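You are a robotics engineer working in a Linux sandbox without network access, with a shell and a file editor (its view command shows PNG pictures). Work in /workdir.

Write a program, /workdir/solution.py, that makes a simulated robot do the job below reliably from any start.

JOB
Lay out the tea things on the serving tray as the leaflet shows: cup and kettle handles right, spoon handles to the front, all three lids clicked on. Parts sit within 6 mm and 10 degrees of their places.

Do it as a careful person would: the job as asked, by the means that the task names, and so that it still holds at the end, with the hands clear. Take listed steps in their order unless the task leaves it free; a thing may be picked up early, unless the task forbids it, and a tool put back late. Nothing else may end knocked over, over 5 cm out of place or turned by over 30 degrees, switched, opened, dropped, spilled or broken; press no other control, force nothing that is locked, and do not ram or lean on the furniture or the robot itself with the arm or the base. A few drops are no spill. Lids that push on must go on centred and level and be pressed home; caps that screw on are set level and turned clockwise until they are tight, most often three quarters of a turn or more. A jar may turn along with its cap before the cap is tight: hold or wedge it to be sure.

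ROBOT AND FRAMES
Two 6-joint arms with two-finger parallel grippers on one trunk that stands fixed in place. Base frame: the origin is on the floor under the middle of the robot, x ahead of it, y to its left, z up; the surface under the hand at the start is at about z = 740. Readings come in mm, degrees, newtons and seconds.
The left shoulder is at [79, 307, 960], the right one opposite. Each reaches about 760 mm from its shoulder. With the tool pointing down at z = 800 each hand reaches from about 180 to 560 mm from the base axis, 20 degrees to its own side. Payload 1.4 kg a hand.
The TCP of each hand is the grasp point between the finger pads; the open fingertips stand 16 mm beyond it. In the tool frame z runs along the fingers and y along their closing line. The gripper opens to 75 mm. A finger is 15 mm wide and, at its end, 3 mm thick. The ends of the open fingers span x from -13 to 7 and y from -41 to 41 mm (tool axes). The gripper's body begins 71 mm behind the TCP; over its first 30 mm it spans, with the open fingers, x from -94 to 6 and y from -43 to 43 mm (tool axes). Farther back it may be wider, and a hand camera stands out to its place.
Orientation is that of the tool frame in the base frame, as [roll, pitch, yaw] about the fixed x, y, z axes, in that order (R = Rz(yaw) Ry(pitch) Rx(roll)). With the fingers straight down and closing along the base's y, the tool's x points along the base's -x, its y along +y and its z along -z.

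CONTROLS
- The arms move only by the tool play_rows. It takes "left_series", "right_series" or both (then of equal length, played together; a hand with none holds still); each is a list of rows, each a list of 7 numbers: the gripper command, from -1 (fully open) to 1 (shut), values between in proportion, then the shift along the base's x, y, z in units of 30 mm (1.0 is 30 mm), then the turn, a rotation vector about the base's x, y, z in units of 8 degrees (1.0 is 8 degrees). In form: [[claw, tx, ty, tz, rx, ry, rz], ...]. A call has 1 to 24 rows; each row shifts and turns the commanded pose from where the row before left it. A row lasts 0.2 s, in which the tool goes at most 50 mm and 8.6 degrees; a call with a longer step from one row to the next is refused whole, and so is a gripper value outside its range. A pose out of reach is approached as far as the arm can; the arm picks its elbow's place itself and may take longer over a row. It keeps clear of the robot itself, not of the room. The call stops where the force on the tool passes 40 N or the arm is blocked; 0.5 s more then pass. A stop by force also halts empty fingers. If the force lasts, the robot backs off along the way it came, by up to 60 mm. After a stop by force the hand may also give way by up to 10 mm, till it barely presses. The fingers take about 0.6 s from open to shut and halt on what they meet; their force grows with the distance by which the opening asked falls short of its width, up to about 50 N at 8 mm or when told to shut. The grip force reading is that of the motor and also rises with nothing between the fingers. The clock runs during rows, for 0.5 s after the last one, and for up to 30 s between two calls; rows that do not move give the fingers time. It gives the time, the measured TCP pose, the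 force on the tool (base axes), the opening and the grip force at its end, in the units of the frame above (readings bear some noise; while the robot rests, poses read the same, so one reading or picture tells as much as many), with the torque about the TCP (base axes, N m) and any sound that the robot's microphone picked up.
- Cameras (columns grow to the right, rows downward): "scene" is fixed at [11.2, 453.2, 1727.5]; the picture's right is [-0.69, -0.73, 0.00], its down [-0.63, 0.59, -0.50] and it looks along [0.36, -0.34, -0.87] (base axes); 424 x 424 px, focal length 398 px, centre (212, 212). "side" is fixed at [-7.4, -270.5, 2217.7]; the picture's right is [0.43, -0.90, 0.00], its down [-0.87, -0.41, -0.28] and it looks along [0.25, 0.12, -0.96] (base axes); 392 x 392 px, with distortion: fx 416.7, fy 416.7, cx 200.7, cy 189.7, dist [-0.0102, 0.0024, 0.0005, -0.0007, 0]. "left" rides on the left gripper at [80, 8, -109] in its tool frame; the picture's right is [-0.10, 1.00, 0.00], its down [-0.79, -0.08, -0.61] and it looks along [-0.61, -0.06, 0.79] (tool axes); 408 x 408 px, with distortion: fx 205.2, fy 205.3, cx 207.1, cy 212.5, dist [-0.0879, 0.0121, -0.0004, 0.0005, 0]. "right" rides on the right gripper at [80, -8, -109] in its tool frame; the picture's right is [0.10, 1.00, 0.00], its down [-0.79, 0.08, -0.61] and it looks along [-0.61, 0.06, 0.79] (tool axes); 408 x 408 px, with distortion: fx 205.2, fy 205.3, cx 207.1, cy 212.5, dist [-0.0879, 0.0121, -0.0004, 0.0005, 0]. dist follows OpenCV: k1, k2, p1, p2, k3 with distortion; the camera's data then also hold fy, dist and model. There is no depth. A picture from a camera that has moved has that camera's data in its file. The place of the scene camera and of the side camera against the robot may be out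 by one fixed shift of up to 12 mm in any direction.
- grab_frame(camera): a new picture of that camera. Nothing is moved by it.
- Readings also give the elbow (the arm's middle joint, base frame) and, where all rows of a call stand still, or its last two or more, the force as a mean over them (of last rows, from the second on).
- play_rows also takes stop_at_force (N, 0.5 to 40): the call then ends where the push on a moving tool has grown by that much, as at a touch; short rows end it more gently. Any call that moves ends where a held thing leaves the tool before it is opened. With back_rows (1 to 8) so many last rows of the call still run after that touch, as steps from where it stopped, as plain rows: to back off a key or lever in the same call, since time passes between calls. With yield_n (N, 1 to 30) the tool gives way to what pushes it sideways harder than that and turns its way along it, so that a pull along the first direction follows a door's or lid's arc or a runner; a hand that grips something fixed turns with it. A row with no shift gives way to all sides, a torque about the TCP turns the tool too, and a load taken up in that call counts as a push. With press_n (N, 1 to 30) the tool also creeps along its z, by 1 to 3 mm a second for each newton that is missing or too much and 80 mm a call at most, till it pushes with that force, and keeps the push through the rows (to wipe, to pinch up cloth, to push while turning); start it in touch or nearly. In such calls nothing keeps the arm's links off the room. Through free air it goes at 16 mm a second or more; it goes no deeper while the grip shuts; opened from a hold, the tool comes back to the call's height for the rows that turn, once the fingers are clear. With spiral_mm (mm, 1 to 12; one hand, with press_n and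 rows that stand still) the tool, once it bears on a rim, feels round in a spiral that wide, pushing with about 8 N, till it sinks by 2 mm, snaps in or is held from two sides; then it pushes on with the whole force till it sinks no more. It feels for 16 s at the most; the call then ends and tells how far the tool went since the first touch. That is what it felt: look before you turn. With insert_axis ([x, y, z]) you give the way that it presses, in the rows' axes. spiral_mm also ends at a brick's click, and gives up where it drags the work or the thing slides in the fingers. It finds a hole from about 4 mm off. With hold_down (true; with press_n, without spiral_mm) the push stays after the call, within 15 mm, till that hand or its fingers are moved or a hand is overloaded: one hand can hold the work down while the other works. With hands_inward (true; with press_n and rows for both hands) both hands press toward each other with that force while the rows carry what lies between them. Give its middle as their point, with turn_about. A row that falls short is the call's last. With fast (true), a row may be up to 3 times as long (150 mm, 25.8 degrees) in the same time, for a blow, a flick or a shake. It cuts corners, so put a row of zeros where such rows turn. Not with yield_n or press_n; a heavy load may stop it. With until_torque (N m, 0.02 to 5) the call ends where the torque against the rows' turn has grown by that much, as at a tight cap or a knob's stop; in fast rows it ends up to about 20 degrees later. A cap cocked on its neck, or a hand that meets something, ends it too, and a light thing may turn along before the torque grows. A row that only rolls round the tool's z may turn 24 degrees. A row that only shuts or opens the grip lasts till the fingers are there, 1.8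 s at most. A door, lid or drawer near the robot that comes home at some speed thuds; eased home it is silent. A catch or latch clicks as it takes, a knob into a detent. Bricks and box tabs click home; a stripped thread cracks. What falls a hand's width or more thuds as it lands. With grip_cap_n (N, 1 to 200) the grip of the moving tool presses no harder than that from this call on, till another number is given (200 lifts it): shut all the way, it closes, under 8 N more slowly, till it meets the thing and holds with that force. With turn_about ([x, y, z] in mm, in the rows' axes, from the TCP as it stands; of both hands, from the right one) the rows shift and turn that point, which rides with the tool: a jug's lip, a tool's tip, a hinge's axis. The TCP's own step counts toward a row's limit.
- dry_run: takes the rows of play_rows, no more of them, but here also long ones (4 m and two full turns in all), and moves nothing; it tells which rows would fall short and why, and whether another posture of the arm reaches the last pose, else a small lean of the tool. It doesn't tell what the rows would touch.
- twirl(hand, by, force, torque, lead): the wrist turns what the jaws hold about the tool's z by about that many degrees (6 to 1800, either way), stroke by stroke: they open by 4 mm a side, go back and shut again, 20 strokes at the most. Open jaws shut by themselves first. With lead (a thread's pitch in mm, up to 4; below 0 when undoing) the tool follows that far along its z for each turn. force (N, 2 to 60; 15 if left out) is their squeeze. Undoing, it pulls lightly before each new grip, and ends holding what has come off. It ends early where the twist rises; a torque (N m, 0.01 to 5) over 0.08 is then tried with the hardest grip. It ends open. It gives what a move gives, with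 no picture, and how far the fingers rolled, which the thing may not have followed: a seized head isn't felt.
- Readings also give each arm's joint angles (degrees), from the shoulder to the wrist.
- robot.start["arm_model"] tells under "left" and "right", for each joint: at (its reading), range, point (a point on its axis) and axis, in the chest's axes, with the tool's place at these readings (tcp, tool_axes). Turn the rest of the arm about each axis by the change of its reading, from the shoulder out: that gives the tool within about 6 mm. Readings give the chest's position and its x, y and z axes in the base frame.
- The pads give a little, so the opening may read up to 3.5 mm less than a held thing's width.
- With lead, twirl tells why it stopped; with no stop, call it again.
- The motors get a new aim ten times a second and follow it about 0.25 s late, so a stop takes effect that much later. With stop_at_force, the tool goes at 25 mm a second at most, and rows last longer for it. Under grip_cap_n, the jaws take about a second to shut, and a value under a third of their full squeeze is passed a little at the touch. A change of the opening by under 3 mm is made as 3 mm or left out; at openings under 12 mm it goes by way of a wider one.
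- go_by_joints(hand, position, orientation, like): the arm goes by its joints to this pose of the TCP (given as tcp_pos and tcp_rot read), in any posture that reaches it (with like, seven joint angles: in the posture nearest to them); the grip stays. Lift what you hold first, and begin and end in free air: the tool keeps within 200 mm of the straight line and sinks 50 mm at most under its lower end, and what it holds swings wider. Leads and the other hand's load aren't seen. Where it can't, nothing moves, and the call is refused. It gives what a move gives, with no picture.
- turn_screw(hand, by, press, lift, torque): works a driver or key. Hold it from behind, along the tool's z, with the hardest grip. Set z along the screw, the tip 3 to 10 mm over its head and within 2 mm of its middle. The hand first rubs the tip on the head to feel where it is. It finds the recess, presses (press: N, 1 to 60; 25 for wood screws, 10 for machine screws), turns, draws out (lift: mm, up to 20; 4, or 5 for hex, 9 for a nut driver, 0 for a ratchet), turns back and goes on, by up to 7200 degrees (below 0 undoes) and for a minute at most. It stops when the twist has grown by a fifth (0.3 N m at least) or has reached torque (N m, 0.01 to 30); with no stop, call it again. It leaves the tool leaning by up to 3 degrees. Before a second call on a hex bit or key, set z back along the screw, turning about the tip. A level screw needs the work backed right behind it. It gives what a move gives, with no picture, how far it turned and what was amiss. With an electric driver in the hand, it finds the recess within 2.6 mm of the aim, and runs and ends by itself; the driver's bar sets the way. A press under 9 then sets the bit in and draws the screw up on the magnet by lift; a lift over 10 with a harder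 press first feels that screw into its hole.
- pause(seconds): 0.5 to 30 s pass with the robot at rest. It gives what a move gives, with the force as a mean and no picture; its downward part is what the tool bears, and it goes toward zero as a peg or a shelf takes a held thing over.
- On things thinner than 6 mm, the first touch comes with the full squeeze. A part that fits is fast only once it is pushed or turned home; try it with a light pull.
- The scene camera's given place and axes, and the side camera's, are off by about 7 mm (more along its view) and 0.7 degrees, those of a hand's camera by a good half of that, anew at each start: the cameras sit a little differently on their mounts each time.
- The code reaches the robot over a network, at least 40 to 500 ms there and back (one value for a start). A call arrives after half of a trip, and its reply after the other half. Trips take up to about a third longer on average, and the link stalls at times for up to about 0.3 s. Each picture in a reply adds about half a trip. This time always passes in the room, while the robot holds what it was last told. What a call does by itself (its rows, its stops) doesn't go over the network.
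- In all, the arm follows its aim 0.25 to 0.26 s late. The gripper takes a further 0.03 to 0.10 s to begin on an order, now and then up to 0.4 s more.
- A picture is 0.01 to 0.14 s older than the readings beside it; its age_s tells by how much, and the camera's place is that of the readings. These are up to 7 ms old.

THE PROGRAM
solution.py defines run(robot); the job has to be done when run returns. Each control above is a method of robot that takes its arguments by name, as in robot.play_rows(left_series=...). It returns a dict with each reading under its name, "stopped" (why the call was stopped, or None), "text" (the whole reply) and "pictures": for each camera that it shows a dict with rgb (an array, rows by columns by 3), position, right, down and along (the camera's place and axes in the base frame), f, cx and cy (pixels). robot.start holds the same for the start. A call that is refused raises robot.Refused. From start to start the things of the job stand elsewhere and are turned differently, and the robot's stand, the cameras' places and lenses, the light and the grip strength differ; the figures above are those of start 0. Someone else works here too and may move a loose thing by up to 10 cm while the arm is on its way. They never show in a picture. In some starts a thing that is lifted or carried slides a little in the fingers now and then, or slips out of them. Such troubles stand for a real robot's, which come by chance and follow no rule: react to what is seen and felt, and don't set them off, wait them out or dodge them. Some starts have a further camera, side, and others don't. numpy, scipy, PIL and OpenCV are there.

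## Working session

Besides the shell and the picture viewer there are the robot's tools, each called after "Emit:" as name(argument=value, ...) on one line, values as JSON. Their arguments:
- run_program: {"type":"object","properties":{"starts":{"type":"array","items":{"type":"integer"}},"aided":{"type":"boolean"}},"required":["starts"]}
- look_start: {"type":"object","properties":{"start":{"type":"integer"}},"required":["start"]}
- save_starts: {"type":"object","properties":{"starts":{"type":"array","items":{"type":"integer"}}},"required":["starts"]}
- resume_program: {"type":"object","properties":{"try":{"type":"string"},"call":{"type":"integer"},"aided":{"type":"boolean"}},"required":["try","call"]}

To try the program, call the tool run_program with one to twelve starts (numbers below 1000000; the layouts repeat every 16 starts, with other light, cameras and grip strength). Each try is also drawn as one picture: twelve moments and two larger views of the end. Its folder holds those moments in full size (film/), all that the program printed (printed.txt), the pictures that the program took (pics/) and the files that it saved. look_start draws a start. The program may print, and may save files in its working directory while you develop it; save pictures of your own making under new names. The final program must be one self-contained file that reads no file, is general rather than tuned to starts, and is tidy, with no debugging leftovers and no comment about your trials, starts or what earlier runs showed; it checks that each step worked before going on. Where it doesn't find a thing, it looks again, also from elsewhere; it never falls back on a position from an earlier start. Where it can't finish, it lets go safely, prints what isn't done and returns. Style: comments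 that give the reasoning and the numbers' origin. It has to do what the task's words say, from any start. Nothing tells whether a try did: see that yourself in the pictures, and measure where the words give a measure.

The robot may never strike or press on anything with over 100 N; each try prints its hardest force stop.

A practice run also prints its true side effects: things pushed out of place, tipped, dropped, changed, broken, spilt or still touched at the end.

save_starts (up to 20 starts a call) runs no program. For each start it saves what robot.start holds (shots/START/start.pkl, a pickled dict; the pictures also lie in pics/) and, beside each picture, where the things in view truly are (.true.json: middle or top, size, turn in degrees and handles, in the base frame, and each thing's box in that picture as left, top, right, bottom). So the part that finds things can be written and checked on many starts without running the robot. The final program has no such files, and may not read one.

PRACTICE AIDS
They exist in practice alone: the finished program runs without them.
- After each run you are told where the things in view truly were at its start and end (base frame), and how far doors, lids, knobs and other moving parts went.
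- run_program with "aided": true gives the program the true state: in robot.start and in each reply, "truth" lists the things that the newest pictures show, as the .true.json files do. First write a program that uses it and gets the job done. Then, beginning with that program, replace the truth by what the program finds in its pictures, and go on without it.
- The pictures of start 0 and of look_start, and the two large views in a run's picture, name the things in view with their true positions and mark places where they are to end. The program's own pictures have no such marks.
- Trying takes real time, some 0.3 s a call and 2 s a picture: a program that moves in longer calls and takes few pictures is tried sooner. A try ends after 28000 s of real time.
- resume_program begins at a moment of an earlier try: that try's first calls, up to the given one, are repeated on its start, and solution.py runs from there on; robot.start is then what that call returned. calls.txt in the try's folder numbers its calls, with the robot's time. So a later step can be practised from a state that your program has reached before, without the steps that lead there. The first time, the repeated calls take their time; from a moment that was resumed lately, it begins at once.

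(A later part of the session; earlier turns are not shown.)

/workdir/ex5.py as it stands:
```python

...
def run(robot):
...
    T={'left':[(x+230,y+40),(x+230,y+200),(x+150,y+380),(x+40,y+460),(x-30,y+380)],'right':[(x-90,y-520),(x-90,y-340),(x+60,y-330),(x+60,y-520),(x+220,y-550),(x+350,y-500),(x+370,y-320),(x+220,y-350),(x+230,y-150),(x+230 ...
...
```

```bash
        under_way = np.minimum(*(norm(places - places[k]) + 3 * abs(across - across[k]).max(1)
                                 for k in (0, -1)))
        slack = (room - np.minimum(0.3 * under_way, 12)).min()
        if slack > best[0]:
            best = slack, [legs[0], across, legs[1][::-1]]
        if slack >= 0:
            break
    if best[0] < -9:
        raise Blocked("no clear way")
    return best[1]


def viewpoints(arm, terrain, target, distances, gap=OPEN):
    """Reachable poses, with room around them, whose camera sees target above the fingertips."""
    heading, tilt, roll, far = np.array(list(itertools.product(
        range(-100, 101, 20), (0, 15, 30, 45), range(-90, 91, 30), distances))).T
    poses = tool(heading, tilt, roll)
    sight = poses[:, :3, :3] @ unit(np.array([-0.28, 0, 0.96]))
    poses[:, :3, 3] = target - sight * far[:, None] - poses[:, :3, :3] @ mount_of(arm.hand)[:3, 3]
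    q = arm.solve(poses)
    keep = np.flatnonzero(within_reach(q) & (leeway(q) > 8) & (sight[:, 2] < -0.55))
    if len(keep):
        keep = keep[terrain.room(arm, q[keep], gap)[0] > 15]
    return poses[keep], q[keep], -sight[keep, 2]
E
python3 - <<'E'
s=open('/workdir/src/p2_arm.py').read()
a=s.index('    # -- moving')
s=s[:a]+'''    # -- moving

    def sync(self):
        """Make the commanded pose known again: go_by_joints sets it outright. Only in free air."""
        if not self.aim_known:
            aim = np.clip(self.q + self.give(self.q), Q_MIN + 1, Q_MAX - 1)
            T = forward(self.hand, aim)
            try:
                self.read(self.robot.go_by_joints(
                    hand=self.hand, position=T[:3, 3].tolist(),
                    orientation=Rotation.from_matrix(T[:3, :3]).as_euler("xyz", True).tolist()))
                self.aim, self.aim_known = aim, True
            except self.robot.Refused:
                pass

    def give(self, q, push=(0.0, 0.0, 0.0)):
        """How far the command has to lead the joints to bear the load and to push (N) as well."""
        return jacobian(self.hand, q)[:3].T @ np.add(push, (0, 0, self.load)) * np.degrees(1) / STIFF

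    def lead(self, way):
        """By how much the command is ahead of joints that slide in the given directions."""
        return np.where(way > 0, self.leads[1], np.where(way < 0, self.leads[0], self.leads.mean(0)))

    def play(self, aims, rest=0, claw=None, **options):
        """Lead the command through the joint angles aims, one row each, then rest some rows."""
        if not np.isfinite(aims).all():
            raise Blocked("out of reach")
        steps = [self.aim]
        for aim in np.clip(np.reshape(aims, (-1, 6)), Q_MIN + 0.3, Q_MAX - 0.3):
            off = between(forward(self.hand, steps[-1]), forward(self.hand, aim))
            count = int(max(norm(off[:3]) / 130, norm(off[3:]) / 22)) + 1
            steps += list(np.linspace(steps[-1], aim, count + 1)[1:])
        steps += [steps[-1]] * rest
        self.claw = self.claw if claw is None else claw
        for first in range(0, len(steps) - 1, 24):
            some = np.array(steps[first:first + 25])
            poses = forward(self.hand, some)
            rows = np.array([[self.claw, *between(a, b) / (30, 30, 30, 8, 8, 8)]
                             for a, b in zip(poses, poses[1:])])
            if norm(rows[:, 1:4]).max() > 1.6 or norm(rows[:, 4:]).max() > 1.05:
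                options = dict(options, fast=True)
            reply = self.robot.play_rows(**{self.hand + "_series": rows.tolist()}, **options)
            self.read(reply)
            self.aim = some[-1]
            if reply["stopped"] or abs(self.aim - self.q - self.give(self.q))[:3].max() > 6:
                self.aim, self.aim_known = self.q + self.lead(self.way) + self.give(self.q), False
                raise Blocked(reply["stopped"] or "the arm fell short")

    def follow(self, *legs, speed=45.0, rest=2, claw=None):
        """Move through legs of joint angles at speed mm a row, easing off at the end of each."""
        aims, way, last, start = [], self.way, self.q, self.q
        for leg in legs:
            corners = np.vstack([start, leg])
            if not np.isfinite(corners).all():
                raise Blocked("out of reach")
            fine = np.vstack([start] + [np.linspace(a, b, int(abs(b - a).max() / 5) + 2)[1:]
                                        for a, b in zip(corners, corners[1:])])
            places = forward(self.hand, fine)[:, :3, 3]
            # A degree of any joint is timed like 5 mm.
            length = np.r_[0, np.cumsum(np.maximum(norm(np.diff(places, axis=0)),
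                                                   5 * abs(np.diff(fine, axis=0)).max(1)) + 1e-6)]
            if length[-1] < 0.3:
                continue
            count = int(np.ceil(length[-1] / speed)) + 1
            pace = np.minimum(1, np.minimum(np.arange(count) + 1, (count - np.arange(count)) / 1.3) / 2)
            marks = np.cumsum(pace) / pace.sum() * length[-1]
            for q in np.stack([np.interp(marks, length, fine[:, j]) for j in range(6)], 1):
                moved = abs(q - last) > 0.15
                way, last = np.where(moved, np.sign(q - last), way), np.where(moved, q, last)
                aims.append(q + self.lead(way) + self.give(q))
            start = fine[-1]
        self.play(aims, max(rest, not aims), claw)

    def settle(self, T, within=0.7, tries=6, height=0.4):
        """Creep onto the true pose T. Gives the miss that is left, in mm.

        A joint sticks and then slips by some 0.15 degrees, so only those are moved that gain more
        than they scatter. A millimetre of height counts as height, a degree as 0.6 mm."""
        weights = np.array([1, 1, height, 0.6, 0.6, 0.6])
        for attempt in range(tries + 1):
            off = weights * between(self.pose, T)
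            if norm(off) < within or attempt == tries:
                return norm(off)
            J = weights[:, None] * jacobian(self.hand, self.q)
            options = []
            for chosen in np.array(list(itertools.product((0, 1), repeat=6)))[1:]:
                A = J * chosen
                step = np.linalg.solve(A.T @ A + 0.02 * np.eye(6), A.T @ off)
                options.append((np.square(off - J @ step).sum() + np.square(0.13 * A).sum(), step))
            step, before = min(options, key=lambda option: option[0])[1], self.q
            way, bear = np.sign(step), self.give(self.q)
            # The other joints are left well inside their slack, where they stay put.
            idle = 0.5 * (self.aim - self.q - bear + self.leads.mean(0))
            self.play([self.q + bear + np.where(way != 0, step + self.lead(way), idle)], rest=1)
            trail = self.aim - self.q - bear
            for j in np.flatnonzero(way):
                side = int(way[j] > 0)
                gain = 0.5 if (self.q - before)[j] * way[j] > 0.05 else 1.0
                self.leads[side, j] += gain * np.clip(trail[j] - self.leads[side, j], -0.4, 0.4)
            self.leads = np.clip(self.leads, np.outer((-2, 0.2), STICK), np.outer((-0.2, 2), STICK))

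    def grip(self, opening, rest=3, **options):
        self.play([], rest, 1 - 2 * opening / OPEN, **options)
'''
s=s.replace("        self.q = None\n","        self.leads = np.outer((-1, 1), STICK) + (0, 0, -0.25, 0, 0, 0)   # learnt as it moves\n        self.q = None\n")
s=s.replace("STICK = np.array([0.28, 1.05, 0.75, 0.52, 0.6, 0.52])","STICK = np.array([0.33, 1.1, 0.75, 0.52, 0.6, 0.56])")
s=s.replace("LASH = np.array([0.55,","LASH = np.array([0.45,")
s=s.replace('''        view = View(picture, self.true_from(state) @ self.mount(), self.gap)
        view.state, view.tcp, view.hand = state, self.true_from(state), self.hand
        view.mask_hand(view.tcp)
        return view
''','''        view = View(picture, self.true_from(state) @ self.mount(), self.gap)
        view.state, view.tcp, view.arm = state, self.true_from(state), self
        view.mask_hand(view.tcp)
        return view
''')
open('/workdir/src/p2_arm.py','w').write(s)
E
cat > src/p8_job.py <<'E'


# ----------------------------------------------------------------------------------------------
# The job
# ----------------------------------------------------------------------------------------------


class Job:
    def __init__(self, robot):
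        self.robot = robot
        self.arms = {hand: Arm(robot, hand) for hand in HANDS}
        self.kinds = make_kinds()
        # Only where to look first: the tray lies before the robot, its front toward it.
        self.tray = Thing(self.kinds["tray"], stood(335, 50, TABLE, -90))
        self.things = []
        self.surveyed = False
        self.out = None          # the arm that is away from its rest

    def terrain(self, *without):
        def unknown(x, y):
            local = apply(inv(self.tray.pose), np.stack([x, y, x], -1))
            return (abs(local[..., :2]) > (230, 165)).any(-1) | (self.tray not in self.things)
        return Terrain([t for t in self.things if t not in without], None if self.surveyed else unknown)

    def travel(self, arm, goal, terrain, gap=OPEN, carried=None, rest=3):
        if self.out not in (arm, None):
            self.park(self.out, terrain)
        self.out = arm
        arm.sync()
        legs = route(arm, terrain, goal, max(gap, arm.gap), carried)
        if carried is None:
            arm.follow(*legs, speed=75, rest=rest, claw=1 - 2 * gap / OPEN)
        else:
            arm.follow(*legs, speed=40, rest=rest)

    def park(self, arm, terrain):
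        side = np.sign(BASE[arm.hand][1])
        self.out = None
        self.travel(arm, shift(300, side * 440, 1010) @ tool(side * 30, 18), terrain, rest=0)
        self.out = None

    # -- getting to know the arms and the table

    def calibrate(self):
        """Let each camera see the tray's outlines from postures as unlike as possible."""
        sightings = []
        self.park(self.arms["left"], self.terrain())
        for arm in self.arms.values():
            tried = []
            while sum(s[0] is arm for s in sightings) < 12 and len(tried) < 20:
                terrain, known = self.terrain(), any(s[0] is arm for s in sightings)
                aside = (70 * np.cos(2.4 * len(tried)), 40 * np.sin(2.4 * len(tried)), 0)
                poses, q, steep = viewpoints(arm, terrain, apply(self.tray.pose, aside),
                                             (200, 260, 330) if known else (330,))
                if known:
                    choice = norm((q[:, None] - tried) * (2, 2, 1.5, 1, 1.3, 0.6)).min(1).argmax()
                else:
                    choice = (steep - abs(q[:, 5]) / 500).argmax()
                tried.append(q[choice])
                self.travel(arm, poses[choice], terrain)
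                view = arm.look()
                seen = camera_from_tray(view, self.tray.pose, *(
                    (30, 6) if known else (60, 9) if sightings else (160, 24)))
                if seen is None:
                    continue
                if not sightings:
                    T = view.pose @ inv(seen[0])
                    self.tray.pose = stood(*T[:2, 3], TABLE, yaw_of(T))
                    self.things.append(self.tray)
                sightings.append((arm, view.state, *seen))
                self.tray.pose, _ = calibrate(sightings, self.tray.pose)

    def look_round(self, arm, targets, distances):
        """A picture of each target, from as steeply above as the arm can."""
        terrain, views = self.terrain(), []
        for target in targets:
            poses, q, steep = viewpoints(arm, terrain, np.array([*target, TABLE]), distances)
            if len(q):
                self.travel(arm, poses[(steep - norm(q - arm.q) / 1200).argmax()], terrain)
                views.append(arm.look())
        return views
E
cat > ex5.py <<'E'

import pickle,time
def pack_view(v,tag): return dict(tag=tag,h=v.arm.hand,rgb=v.rgb.astype(np.uint8),pose=v.pose,state=v.state,gap=v.gap,pic=dict(f=v.focal[0],fy=v.focal[1],cx=v.centre[0]+.5,cy=v.centre[1]+.5,dist=v.dist))
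def run(robot):
    job=Job(robot);t=time.process_time();job.calibrate();print('cal',job.arms['left'].reply['t'],time.process_time()-t)
    x,y=job.tray.pose[:2,3];log=[]
    T={'left':[(x+230,y+40),(x+230,y+200),(x+150,y+380),(x+40,y+460),(x-30,y+380)],'right':[(x-90,y-520),(x-90,y-340),(x+60,y-330),(x+60,y-520),(x+220,y-550),(x+350,y-500),(x+370,y-320),(x+220,y-350),(x+230,y-150),(x+230,y)]}
    for h in ('left','right'): log+=[pack_view(v,'survey') for v in job.look_round(job.arms[h],T[h],(300,350,400,460))]
    print(len(log),time.process_time()-t)
    pickle.dump(dict(log=log,errors={h:job.arms[h].errors for h in HANDS},tray=job.tray.pose,truth=robot.start.get('truth')),open('log.pkl','wb'))
E
cat > mk.sh <<'E'
#!/bin/bash
cd /workdir; cat src/p[1-8]_*.py $1 > solution.py; python3 -c "import ast;ast.parse(open('solution.py').read())"
E
chmod +x mk.sh
python3 - <<'E'
s=open('/workdir/lib.py').read()
a=s.index("exec(open('/workdir/src/p1_kin");b=s.index("def views")
s=s[:a]+"import glob\nfor _f in sorted(glob.glob('/workdir/src/p[1-8]_*.py')): exec(compile(open(_f).read(),_f,'exec'))\n"+s[b:]
s+='''
class Fake:
    """kinematic stand-in for the robot"""
    class Refused(Exception): pass
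    def __init__(s,n=0):
        s.start=pickle.load(open(f'/workdir/shots/{n}/start.pkl','rb'));s.r=dict(s.start);s.r['stopped']=None;s.r['t']=0
        s.T={h:Arm(s,h).reading for h in HANDS}
    def _set(s,h,T):
        s.T[h]=T;q=inverse(h,T);s.r[h+'_joint angles']=np.insert(q*SENSE[h]+STRAIGHT,2,0);s.r[h+'_tcp_pos']=T[:3,3];s.r[h+'_tcp_rot']=Rotation.from_matrix(T[:3,:3]).as_euler('xyz',True);return dict(s.r)
    def go_by_joints(s,hand,position,orientation):
        T=shift(*position);T[:3,:3]=Rotation.from_euler('xyz',orientation,True).as_matrix();return s._set(hand,T)
    def play_rows(s,fast=False,**k):
        h='left' if 'left_series' in k else 'right';T=s.T[h].copy()
        for r in k[h+'_series']:
            r=np.array(r);assert norm(r[1:4])*30<=(150 if fast else 50) and norm(r[4:])*8<=(25.8 if fast else 8.6)
            T[:3,3]+=r[1:4]*30;T[:3,:3]=nudge([0,0,0,*r[4:]*8])[:3,:3]@T[:3,:3];s.r['t']+=.2
        s.r['t']+=.8
        return s._set(h,T)
    def grab_frame(s,camera):
        p=dict(s.start['pictures'][camera]);C=s.T[camera]@mount_of(camera);p.update(position=C[:3,3],right=C[:3,0],down=C[:3,1],along=C[:3,2]);return dict(pictures={camera:p})
'''
open('/workdir/lib.py','w').write(s)
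E
cat > t28.py <<'E'
from lib import *
import time
t=time.time();job=Job(Fake(0));print('init',time.time()-t);print(len(HAND_POINTS))
def camera_from_tray(v,tray,*a): return inv(stood(318,43,740,-92))@v.pose,np.eye(6)*.1
job.calibrate();print(time.time()-t,job.robot.r['t'])
x,y=job.tray.pose[:2,3]
T={'left':[(x+230,y+40),(x+230,y+200),(x+150,y+380),(x+40,y+460),(x-30,y+380)],'right':[(x-90,y-520),(x-90,y-340),(x+60,y-330),(x+60,y-520),(x+220,y-550),(x+350,y-500),(x+370,y-320),(x+220,y-350),(x+230,y-150),(x+230,y)]}
for h in T:
    for v in job.look_round(job.arms[h],T[h],(300,350,400,460)): print(h,np.round(v.eye),np.round(v.state[0]))
print(time.time()-t,job.robot.r['t'])
E
OMP_NUM_THREADS=1 python3 t28.py
```

```text
init 0.9660823345184326
1078
8.093811273574829 102.00000000000054
left [ 484.  188. 1062.] [-30.  42. -35. -20.  -8.  61.]
left [ 429.  324. 1116.] [-14.  26. -23. -17.  -9.  56.]
left [ 430.  496. 1032.] [ 12.  42. -31. -13.   1.  63.]
left [ 286.  559. 1081.] [ 30.  24. -12. -13.  -1.  59.]
left [ 219.  476. 1076.] [ 22.   2.  15. -18.   1.  52.]
right [ 167. -407. 1076.] [-41.  -0.  17. -18.  -1.  -1.]
right [ 182. -235. 1023.] [ -2.  -9.  38. -28.   1.  38.]
right [ 345. -213. 1027.] [ -1.  23.   1. -24.  -1.  50.]
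right [ 381. -391. 1025.] [-31.  32. -12. -19.   1.  49.]
right [ 474. -401. 1062.] [-29.  42. -36. -20.  -8.  62.]
right [ 470. -410. 1068.] [-28.  49. -49. -22. -23.  45.]
right [ 513. -233. 1036.] [ -7.  39. -25. -44. -13.  67.]
right [ 435. -240. 1068.] [ -8.  28. -16. -26.  -6.  62.]
right [ 434.  -79. 1069.] [ 15.  41. -37. -19.  -6.  66.]
right [ 338.  -77. 1127.] [ 21.  22. -19. -29. -19.  54.]
8.567077398300171 142.4000000000003
```

```bash
cd /workdir && ls && wc -l src/*.py ex5.py lib.py && cat mk.sh && cat src/p1_kin.py src/p2_arm.py
```

```text
cal0.pkl
cal1.pkl
ex1.py
ex2.py
ex3.py
ex4.py
ex5.py
geo.py
kin.py
lib.py
mk.sh
pics
poses0.pkl
runs
shapes0.py
shots
solution.py
src
start0
t1.py
t10.py
t11.py
t12.py
t13.py
t14.py
t15.py
t16.py
t2.py
t20.py
t21.py
t22.py
t23.py
t24.py
t25.py
t26.py
t27.py
t28.py
t3.py
t4.py
t5.py
t6.py
t7.py
t8.py
t9.py
up.py
v
  152 src/p1_kin.py
  313 src/p2_arm.py
  129 src/p3_tray.py
  132 src/p4_mesh.py
  200 src/p5_parts.py
  205 src/p6_see.py
  163 src/p7_plan.py
   81 src/p8_job.py
   10 ex5.py
   68 lib.py
 1453 total
#!/bin/bash
cd /workdir; cat src/p[1-8]_*.py $1 > solution.py; python3 -c "import ast;ast.parse(open('solution.py').read())"
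import itertools

import cv2
import numpy as np
from scipy import fft
from scipy.spatial.transform import Rotation

cv2.setNumThreads(1)

# ----------------------------------------------------------------------------------------------
# Poses: 4 x 4 matrices in mm, angles in degrees. Most helpers also take stacks of them.
# ----------------------------------------------------------------------------------------------


def turn(axis, deg):
    """Rotation about the x (0), y (1) or z (2) axis."""
    a = np.radians(np.asarray(deg, float))
    T = np.zeros(a.shape + (4, 4))
    i, j = (axis + 1) % 3, (axis + 2) % 3
    T[..., axis, axis] = T[..., 3, 3] = 1
    T[..., i, i] = T[..., j, j] = np.cos(a)
    T[..., j, i] = np.sin(a)
    T[..., i, j] = -T[..., j, i]
    return T


def shift(x=0.0, y=0.0, z=0.0):
    T = np.eye(4)
    T[:3, 3] = x, y, z
    return T


def stood(x, y, z, yaw):
    """Pose of something that stands upright at x, y, z."""
    return shift(x, y, z) @ turn(2, yaw)


def nudge(v):
    """Pose made of a shift v[:3] and a rotation vector v[3:]."""
    T = shift(*v[:3])
    T[:3, :3] = cv2.Rodrigues(np.radians(np.asarray(v[3:], float)))[0]
    return T


def inv(T):
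    out = np.zeros_like(T)
    out[..., :3, :3] = np.swapaxes(T[..., :3, :3], -1, -2)
    out[..., :3, 3] = -np.einsum("...ji,...j->...i", T[..., :3, :3], T[..., :3, 3])
    out[..., 3, 3] = 1
    return out


def apply(T, points):
    return np.asarray(points, float) @ np.swapaxes(T[..., :3, :3], -1, -2) + (
        T[..., None, :3, 3] if T.ndim > 2 else T[:3, 3])


def between(A, B):
    """Shift and rotation vector, in the outer frame's axes, that lead from pose A to pose B."""
    R = B[:3, :3] @ A[:3, :3].T
    return np.r_[B[:3, 3] - A[:3, 3], Rotation.from_matrix(R).as_rotvec(degrees=True)]


def yaw_of(T):
    return np.degrees(np.arctan2(T[..., 1, 0] - T[..., 0, 1], T[..., 0, 0] + T[..., 1, 1]))


def tilt_of(T):
    return np.degrees(np.arccos(np.clip(T[..., 2, 2], -1, 1)))


def wrap(deg, period=360.0):
    return (deg + period / 2) % period - period / 2


def norm(v):
    return np.linalg.norm(v, axis=-1)


def unit(v):
    return v / np.maximum(norm(v)[..., None], 1e-9)


# ----------------------------------------------------------------------------------------------
# Kinematics. Lengths and ranges are those of robot.start["arm_model"], less its idle third joint.
# Angles are kept in the right arm's sense; the left arm counts three of its joints the other way.
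# ----------------------------------------------------------------------------------------------

HANDS = ("right", "left")
BASE = {"left": np.array([60.0, 300.0, 960.0]), "right": np.array([60.0, -300.0, 960.0])}
SENSE = {"left": np.array([-1, 1, 1, 1, -1, -1]), "right": np.ones(6)}
STRAIGHT = np.array([0, 0, 90, 90, 90, 0])   # readings with the upper arm upright, the tool down
Q_MIN = np.array([-148, -88, -76.2, -178, -88, -118])
Q_MAX = np.array([148, 118, 85, -2, 88, 118])
SHOULDER, UPPER_ARM, FOREARM, WRIST = 20.0, 264.0, (245.0, 60.0), 74.0
DOWN = np.diag([-1.0, 1.0, -1.0, 1.0])       # the tool with its fingers straight down
FLANGE = shift(-44.0, 0, -166.3) @ DOWN      # the TCP, from where the last two axes cross


def links(hand, q):
    """Frames of the six joints and of the TCP."""
    q = np.asarray(q, float)
    steps = ((shift(*BASE[hand]), 2, 1), (shift(SHOULDER), 1, 1), (shift(z=UPPER_ARM), 1, 1),
             (shift(FOREARM[0], 0, FOREARM[1]), 1, 1), (shift(z=-WRIST), 0, -1), (np.eye(4), 2, -1))
    frames, T = [], np.eye(4)
    for j, (offset, axis, sign) in enumerate(steps):
        T = T @ offset @ turn(axis, sign * q[..., j])
        frames.append(T)
    return frames + [T @ FLANGE]


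def forward(hand, q):
    return links(hand, q)[-1]


def inverse(hand, T):
    """Joint angles, elbow up, for TCP poses; NaN where the arm is too short."""
    W = T @ inv(FLANGE)
    w = W[..., :3, 3] - BASE[hand]
    swing = np.degrees(np.arctan2(w[..., 1], w[..., 0]))
    L = turn(2, -swing) @ W
    pitch = np.degrees(np.arctan2(L[..., 0, 2], L[..., 2, 2]))
    side = np.degrees(np.arcsin(np.clip(L[..., 1, 2], -1, 1)))
    roll = -yaw_of(turn(0, side) @ turn(1, -pitch) @ L)
    out = np.hypot(w[..., 0], w[..., 1]) - SHOULDER + WRIST * np.sin(np.radians(pitch))
    up = w[..., 2] + WRIST * np.cos(np.radians(pitch))
    fore = np.hypot(*FOREARM)
    c = (out ** 2 + up ** 2 - UPPER_ARM ** 2 - fore ** 2) / (2 * UPPER_ARM * fore)
    bend = np.arccos(np.where(abs(c) < 1, c, np.nan))
    lean = np.degrees(np.arctan2(out, up)
                      - np.arctan2(fore * np.sin(bend), UPPER_ARM + fore * np.cos(bend)))
    elbow = np.degrees(bend - np.arctan2(FOREARM[0], FOREARM[1]))
    return np.stack([swing, lean, elbow, pitch - lean - elbow, side, roll], -1)


def leeway(q):
    """Degrees left to the nearest joint limit (negative where there is no solution)."""
    return np.nan_to_num(np.minimum(q - Q_MIN, Q_MAX - q).min(-1), nan=-99.0)


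def jacobian(hand, q):
    """Shift (mm) and turn (degrees) of the TCP for one degree of each joint."""
    F = links(hand, q)
    axes = np.array([F[0][:3, 2], F[1][:3, 1], F[2][:3, 1], F[3][:3, 1], -F[4][:3, 0],
                     -F[5][:3, 2]])
    arms = F[6][:3, 3] - np.array([f[:3, 3] for f in F[:6]])
    return np.c_[np.radians(np.cross(axes, arms)), axes].T


def tool(heading=0.0, tilt=0.0, roll=0.0):
    """The tool leaning by tilt so that its fingers point toward heading."""
    return turn(2, heading) @ turn(1, -np.asarray(tilt)) @ turn(2, roll) @ DOWN


# ----------------------------------------------------------------------------------------------
# Pictures
# ----------------------------------------------------------------------------------------------


# Brightness and two colour differences; these count for more, as shadows leave them alone.
OPPONENT = np.array([[1 / 3, 1 / 3, 1 / 3], [1.1, -1.1, 0], [0.45, 0.45, -0.9]], np.float32).T


def hand_solids(gap):
    """Corners of the two fingers, the body, the wrist and the camera, in the tool frame.

    From the task's figures; the fingers' thickening is as their own camera shows it."""
    def block(x, y, z):
        return [(a, b, c) for a in x for b in y for c in z]
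    fingers = [[(x, side * (gap / 2 + y), z) for x, y, z in
                block((-13, 7), (0, 3), (16,)) + block((-80, 6), (0, 26), (-66,))] for side in (1, -1)]
    return [np.array(s, float) for s in fingers + [
        block((-94, 6), (-46, 46), (-101, -66)), block((-80, -8), (-36, 36), (-205, -101)),
        block((52, 108), (-32, 32), (-142, -92))]]


class View:
    """A picture, with the pose of the camera that took it (x right, y down, z along)."""

    def __init__(self, picture, pose, gap=None):
        self.rgb = np.asarray(picture["rgb"], np.float32)
        self.lab = cv2.GaussianBlur(self.rgb, (0, 0), 0.5) @ OPPONENT
        self.pose, self.gap = pose, gap
        self.focal = np.array([picture["f"], picture.get("fy", picture["f"])])
        self.centre = np.array([picture["cx"], picture["cy"]]) - 0.5   # as pixel indices
        self.dist = np.asarray(picture.get("dist", np.zeros(5)), float)

    @property
    def eye(self):
        return self.pose[:3, 3]

    def project(self, points):
        """Pixel columns and rows of points; those behind the camera land far off the picture."""
        p = (points - self.eye) @ self.pose[:3, :3]
        depth = np.maximum(p[..., 2], 1.0)
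        x, y = np.clip(p[..., 0] / depth, -3, 3), np.clip(p[..., 1] / depth, -3, 3)
        k1, k2, p1, p2, k3 = self.dist
        r2 = x * x + y * y
        gain = 1 + r2 * (k1 + r2 * (k2 + r2 * k3))
        return np.stack([x * gain + 2 * p1 * x * y + p2 * (r2 + 2 * x * x),
                         y * gain + p1 * (r2 + 2 * y * y) + 2 * p2 * x * y],
                        -1) * self.focal + self.centre

    def mask_hand(self, tcp):
        """Note how far each pixel is from the camera's own gripper and from the picture's border."""
        clear = np.pad(np.ones(np.array(self.rgb.shape[:2]) - 2, np.uint8), 1)
        for solid in hand_solids(self.gap)[:3]:
            uv = self.project(apply(tcp, solid)).astype(np.float32)
            cv2.fillConvexPoly(clear, np.round(cv2.convexHull(uv)).astype(np.int32), 0)
        clear[int(self.project(apply(tcp, (0, 0, -68)))[1]):] = 0
        self.room = cv2.distanceTransform(clear, cv2.DIST_L2, 3)

    def free(self, uv):
        return sample(self.room, uv)


def sample(image, uv, outside=0.0):
    """The image's values at the pixel places uv (any shape), interpolated."""
    flat = np.asarray(uv, np.float32).reshape(-1, 2)
    count = len(flat)
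    padded = np.zeros((-(-max(count, 1) // 1024) * 1024, 2), np.float32)
    padded[:count] = flat
    got = cv2.remap(image, padded.reshape(-1, 1024, 2), None, cv2.INTER_LINEAR,
                    borderValue=(outside,) * 4)
    return got.reshape((-1,) + image.shape[2:])[:count].reshape(uv.shape[:-1] + image.shape[2:])


def robust_fit(residual, x, scale, spread, rounds=4):
    """Gauss-Newton under a Cauchy loss, x held near zero by the given spreads.

    Gives the solution and its information matrix."""
    x = np.array(x, float)
    prior = np.diag(1 / np.square(spread))
    for _ in range(rounds):
        r = residual(x)
        J = np.stack([(residual(x + 0.01 * e) - r) / 0.01 for e in np.eye(len(x))], 1)
        w = 1 / (scale ** 2 + r ** 2)
        info = (J.T * w) @ J + prior
        x -= np.linalg.solve(info, (J.T * w) @ r + prior @ x)
    return x, info


# ----------------------------------------------------------------------------------------------
# The arms: true poses from the readings, and moves that allow for the soft, sticky joints
# ----------------------------------------------------------------------------------------------

# How far each joint trails its command before it slides (degrees), and its stiffness (N mm per
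# degree): both from stepping the joints and from pressing on the table.
STICK = np.array([0.33, 1.1, 0.75, 0.52, 0.6, 0.56])
STIFF = np.radians([80e3, 80e3, 80e3, 20e3, 10e3, 10e3])
# What the readings miss, from pictures of the tray in many postures: a link yields under its own
# weight (degrees per N m), and stays behind its motor by a share of the trail.
SAG = np.array([0.0, 0.06, 0.0, 0.55, 0.3, 0.0])
LASH = np.array([0.45, 0.04, 0.01, 0.03, 0.15, 0.11])
# The rest differs at each start and is calibrated: six joint offsets, the camera's shift and turn
# on its mount, and the shift and tilt of the arm's foot. These are the spreads they show.
ERROR_SPREAD = np.array([0.8, 0.3, 0.3, 1.8, 1.8, 1.9, 2.5, 2, 2, 0.3, 0.4, 0.8, 6, 4, 2, 0.4, 0.9])
OPEN = 75.0


def mount_of(hand):
    """The hand camera in the tool frame, as the task gives it."""
    s = 1 if hand == "left" else -1
    along, right = unit(np.array([-0.6092, -0.0597 * s, 0.7908])), np.array([-0.0975 * s, 0.9952, 0])
    down = unit(np.cross(along, right))
    T = shift(80.0, 7.9 * s, -109.7)
    T[:3, :3] = np.c_[np.cross(down, along), down, along]
    return T


def weight_torques(F):
    """Rough torque of the links' weight (kg: 1.2, 0.85, 0.45, 0.35, 0.6) at each joint, N m."""
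    at = [f[..., :3, 3] for f in F]
    hand = at[6] - 35 * F[6][..., :3, 0] - 90 * F[6][..., :3, 2]
    loads = ((0, at[0]), (1.2, (at[1] + at[2]) / 2), (0.85, (at[2] + at[3]) / 2),
             (0.45, (at[3] + at[4]) / 2), (0.35, at[4]), (0.6, hand))
    axes = (F[0][..., :3, 2], F[1][..., :3, 1], F[2][..., :3, 1], F[3][..., :3, 1],
            -F[4][..., :3, 0], -F[5][..., :3, 2])
    torques = []
    for j, axis in enumerate(axes):
        lever = sum(mass * (middle - at[j]) for mass, middle in loads[j:]) * 9.81e-3
        torques.append(axis[..., 1] * lever[..., 0] - axis[..., 0] * lever[..., 1])
    return np.stack(torques, -1)


class Blocked(Exception):
    """A move ended early."""


class Arm:
    def __init__(self, robot, hand):
        self.robot, self.hand = robot, hand
        self.errors = np.zeros(len(ERROR_SPREAD))
        self.claw = -1.0
        self.load = 0.0                  # weight in the hand, N
        self.way = np.zeros(6)           # the direction in which each joint last moved
        self.leads = np.outer((-1, 1), STICK) + (0, 0, -0.25, 0, 0, 0)   # learnt as it moves
        self.q = None
        self.sounds = []
        self.read(robot.start)
        self.aim = self.q.copy()         # the commanded joint angles
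        self.aim_known = False

    def read(self, reply):
        h = self.hand
        q = (np.delete(reply[h + "_joint angles"], 2) - STRAIGHT) * SENSE[h]
        if self.q is not None:
            self.way = np.where(abs(q - self.q) > 0.15, np.sign(q - self.q), self.way)
        self.q = q
        self.reading = shift(*reply[h + "_tcp_pos"])
        self.reading[:3, :3] = Rotation.from_euler("xyz", reply[h + "_tcp_rot"], True).as_matrix()
        self.gap = reply[h + "_finger_gap"]
        self.force = np.array(reply.get(h + "_mean force", reply[h + "_contact_force"]))
        self.reply = reply

    # -- where the hand truly is

    def true(self, q, trail=0.0, errors=None):
        """The TCP's true pose at the read joint angles q."""
        e = self.errors if errors is None else errors
        q = q + e[:6] + SAG * weight_torques(links(self.hand, q)) - LASH * trail
        foot = BASE[self.hand]
        return shift(*foot) @ nudge([*e[12:17], 0]) @ shift(*-foot) @ forward(self.hand, q)

    def solve(self, T):
        """The readings at which the TCP truly is at T."""
        e, foot = self.errors, BASE[self.hand]
        q = inverse(self.hand, shift(*foot) @ inv(nudge([*e[12:17], 0])) @ shift(*-foot) @ T)
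        return q - e[:6] - SAG * weight_torques(links(self.hand, q))

    def mount(self, errors=None):
        e = self.errors if errors is None else errors
        T = mount_of(self.hand)
        T[:3, 3] += e[6:9]
        T[:3, :3] = nudge([0, 0, 0, *e[9:12]])[:3, :3] @ T[:3, :3]
        return T

    def state(self, reading=None):
        """What true_from needs to know of this moment."""
        trail = np.clip(self.aim - self.q, -1.3 * STICK, 1.3 * STICK)
        return self.q, trail, self.reading if reading is None else reading

    def true_from(self, state, errors=None):
        # The joint readings are rounded, so they only supply the correction to the read pose.
        q, trail, reading = state
        return self.true(q, trail, errors) @ inv(forward(self.hand, q)) @ reading

    @property
    def pose(self):
        return self.true_from(self.state())

    def look(self):
        picture = self.robot.grab_frame(camera=self.hand)["pictures"][self.hand]
        told = shift(*picture["position"])
        told[:3, :3] = Rotation.from_matrix(
            np.c_[picture["right"], picture["down"], picture["along"]]).as_matrix()
        state = self.state(told @ inv(mount_of(self.hand)))
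        view = View(picture, self.true_from(state) @ self.mount(), self.gap)
        view.state, view.tcp, view.arm = state, self.true_from(state), self
        view.mask_hand(view.tcp)
        return view

    # -- moving

    def sync(self):
        """Make the commanded pose known again: go_by_joints sets it outright. Only in free air."""
        if not self.aim_known:
            aim = np.clip(self.q + self.give(self.q), Q_MIN + 1, Q_MAX - 1)
            T = forward(self.hand, aim)
            try:
                self.read(self.robot.go_by_joints(
                    hand=self.hand, position=T[:3, 3].tolist(),
                    orientation=Rotation.from_matrix(T[:3, :3]).as_euler("xyz", True).tolist()))
                self.aim, self.aim_known = aim, True
            except self.robot.Refused:
                pass

    def give(self, q, push=(0.0, 0.0, 0.0)):
        """How far the command has to lead the joints to bear the load and to push (N) as well."""
        return jacobian(self.hand, q)[:3].T @ np.add(push, (0, 0, self.load)) * np.degrees(1) / STIFF

    def lead(self, way):
        """By how much the command is ahead of joints that slide in the given directions."""
        return np.where(way > 0, self.leads[1], np.where(way < 0, self.leads[0], self.leads.mean(0)))

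    def play(self, aims, rest=0, claw=None, **options):
        """Lead the command through the joint angles aims, one row each, then rest some rows."""
        if not np.isfinite(aims).all():
            raise Blocked("out of reach")
        steps = [self.aim]
        for aim in np.clip(np.reshape(aims, (-1, 6)), Q_MIN + 0.3, Q_MAX - 0.3):
            off = between(forward(self.hand, steps[-1]), forward(self.hand, aim))
            count = int(max(norm(off[:3]) / 130, norm(off[3:]) / 22)) + 1
            steps += list(np.linspace(steps[-1], aim, count + 1)[1:])
        steps += [steps[-1]] * rest
        self.claw = self.claw if claw is None else claw
        for first in range(0, len(steps) - 1, 24):
            some = np.array(steps[first:first + 25])
            poses = forward(self.hand, some)
            rows = np.array([[self.claw, *between(a, b) / (30, 30, 30, 8, 8, 8)]
                             for a, b in zip(poses, poses[1:])])
            if norm(rows[:, 1:4]).max() > 1.6 or norm(rows[:, 4:]).max() > 1.05:
                options = dict(options, fast=True)
            reply = self.robot.play_rows(**{self.hand + "_series": rows.tolist()}, **options)
            self.read(reply)
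            self.aim = some[-1]
            if reply["stopped"] or abs(self.aim - self.q - self.give(self.q))[:3].max() > 6:
                self.aim, self.aim_known = self.q + self.lead(self.way) + self.give(self.q), False
                raise Blocked(reply["stopped"] or "the arm fell short")

    def follow(self, *legs, speed=45.0, rest=2, claw=None):
        """Move through legs of joint angles at speed mm a row, easing off at the end of each."""
        aims, way, last, start = [], self.way, self.q, self.q
        for leg in legs:
            corners = np.vstack([start, leg])
            if not np.isfinite(corners).all():
                raise Blocked("out of reach")
            fine = np.vstack([start] + [np.linspace(a, b, int(abs(b - a).max() / 5) + 2)[1:]
                                        for a, b in zip(corners, corners[1:])])
            places = forward(self.hand, fine)[:, :3, 3]
            # A degree of any joint is timed like 5 mm.
            length = np.r_[0, np.cumsum(np.maximum(norm(np.diff(places, axis=0)),
                                                   5 * abs(np.diff(fine, axis=0)).max(1)) + 1e-6)]
            if length[-1] < 0.3:
                continue
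            count = int(np.ceil(length[-1] / speed)) + 1
            pace = np.minimum(1, np.minimum(np.arange(count) + 1, (count - np.arange(count)) / 1.3) / 2)
            marks = np.cumsum(pace) / pace.sum() * length[-1]
            for q in np.stack([np.interp(marks, length, fine[:, j]) for j in range(6)], 1):
                moved = abs(q - last) > 0.15
                way, last = np.where(moved, np.sign(q - last), way), np.where(moved, q, last)
                aims.append(q + self.lead(way) + self.give(q))
            start = fine[-1]
        self.play(aims, max(rest, not aims), claw)

    def settle(self, T, within=0.7, tries=6, height=0.4):
        """Creep onto the true pose T. Gives the miss that is left, in mm.

        A joint sticks and then slips by some 0.15 degrees, so only those are moved that gain more
        than they scatter. A millimetre of height counts as height, a degree as 0.6 mm."""
        weights = np.array([1, 1, height, 0.6, 0.6, 0.6])
        for attempt in range(tries + 1):
            off = weights * between(self.pose, T)
            if norm(off) < within or attempt == tries:
                return norm(off)
            J = weights[:, None] * jacobian(self.hand, self.q)
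            options = []
            for chosen in np.array(list(itertools.product((0, 1), repeat=6)))[1:]:
                A = J * chosen
                step = np.linalg.solve(A.T @ A + 0.02 * np.eye(6), A.T @ off)
                options.append((np.square(off - J @ step).sum() + np.square(0.13 * A).sum(), step))
            step, before = min(options, key=lambda option: option[0])[1], self.q
            way, bear = np.sign(step), self.give(self.q)
            # The other joints are left well inside their slack, where they stay put.
            idle = 0.5 * (self.aim - self.q - bear + self.leads.mean(0))
            self.play([self.q + bear + np.where(way != 0, step + self.lead(way), idle)], rest=1)
            trail = self.aim - self.q - bear
            for j in np.flatnonzero(way):
                side = int(way[j] > 0)
                gain = 0.5 if (self.q - before)[j] * way[j] > 0.05 else 1.0
                self.leads[side, j] += gain * np.clip(trail[j] - self.leads[side, j], -0.4, 0.4)
            self.leads = np.clip(self.leads, np.outer((-2, 0.2), STICK), np.outer((-0.2, 2), STICK))

    def grip(self, opening, rest=3, **options):
        self.play([], rest, 1 - 2 * opening / OPEN, **options)
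```

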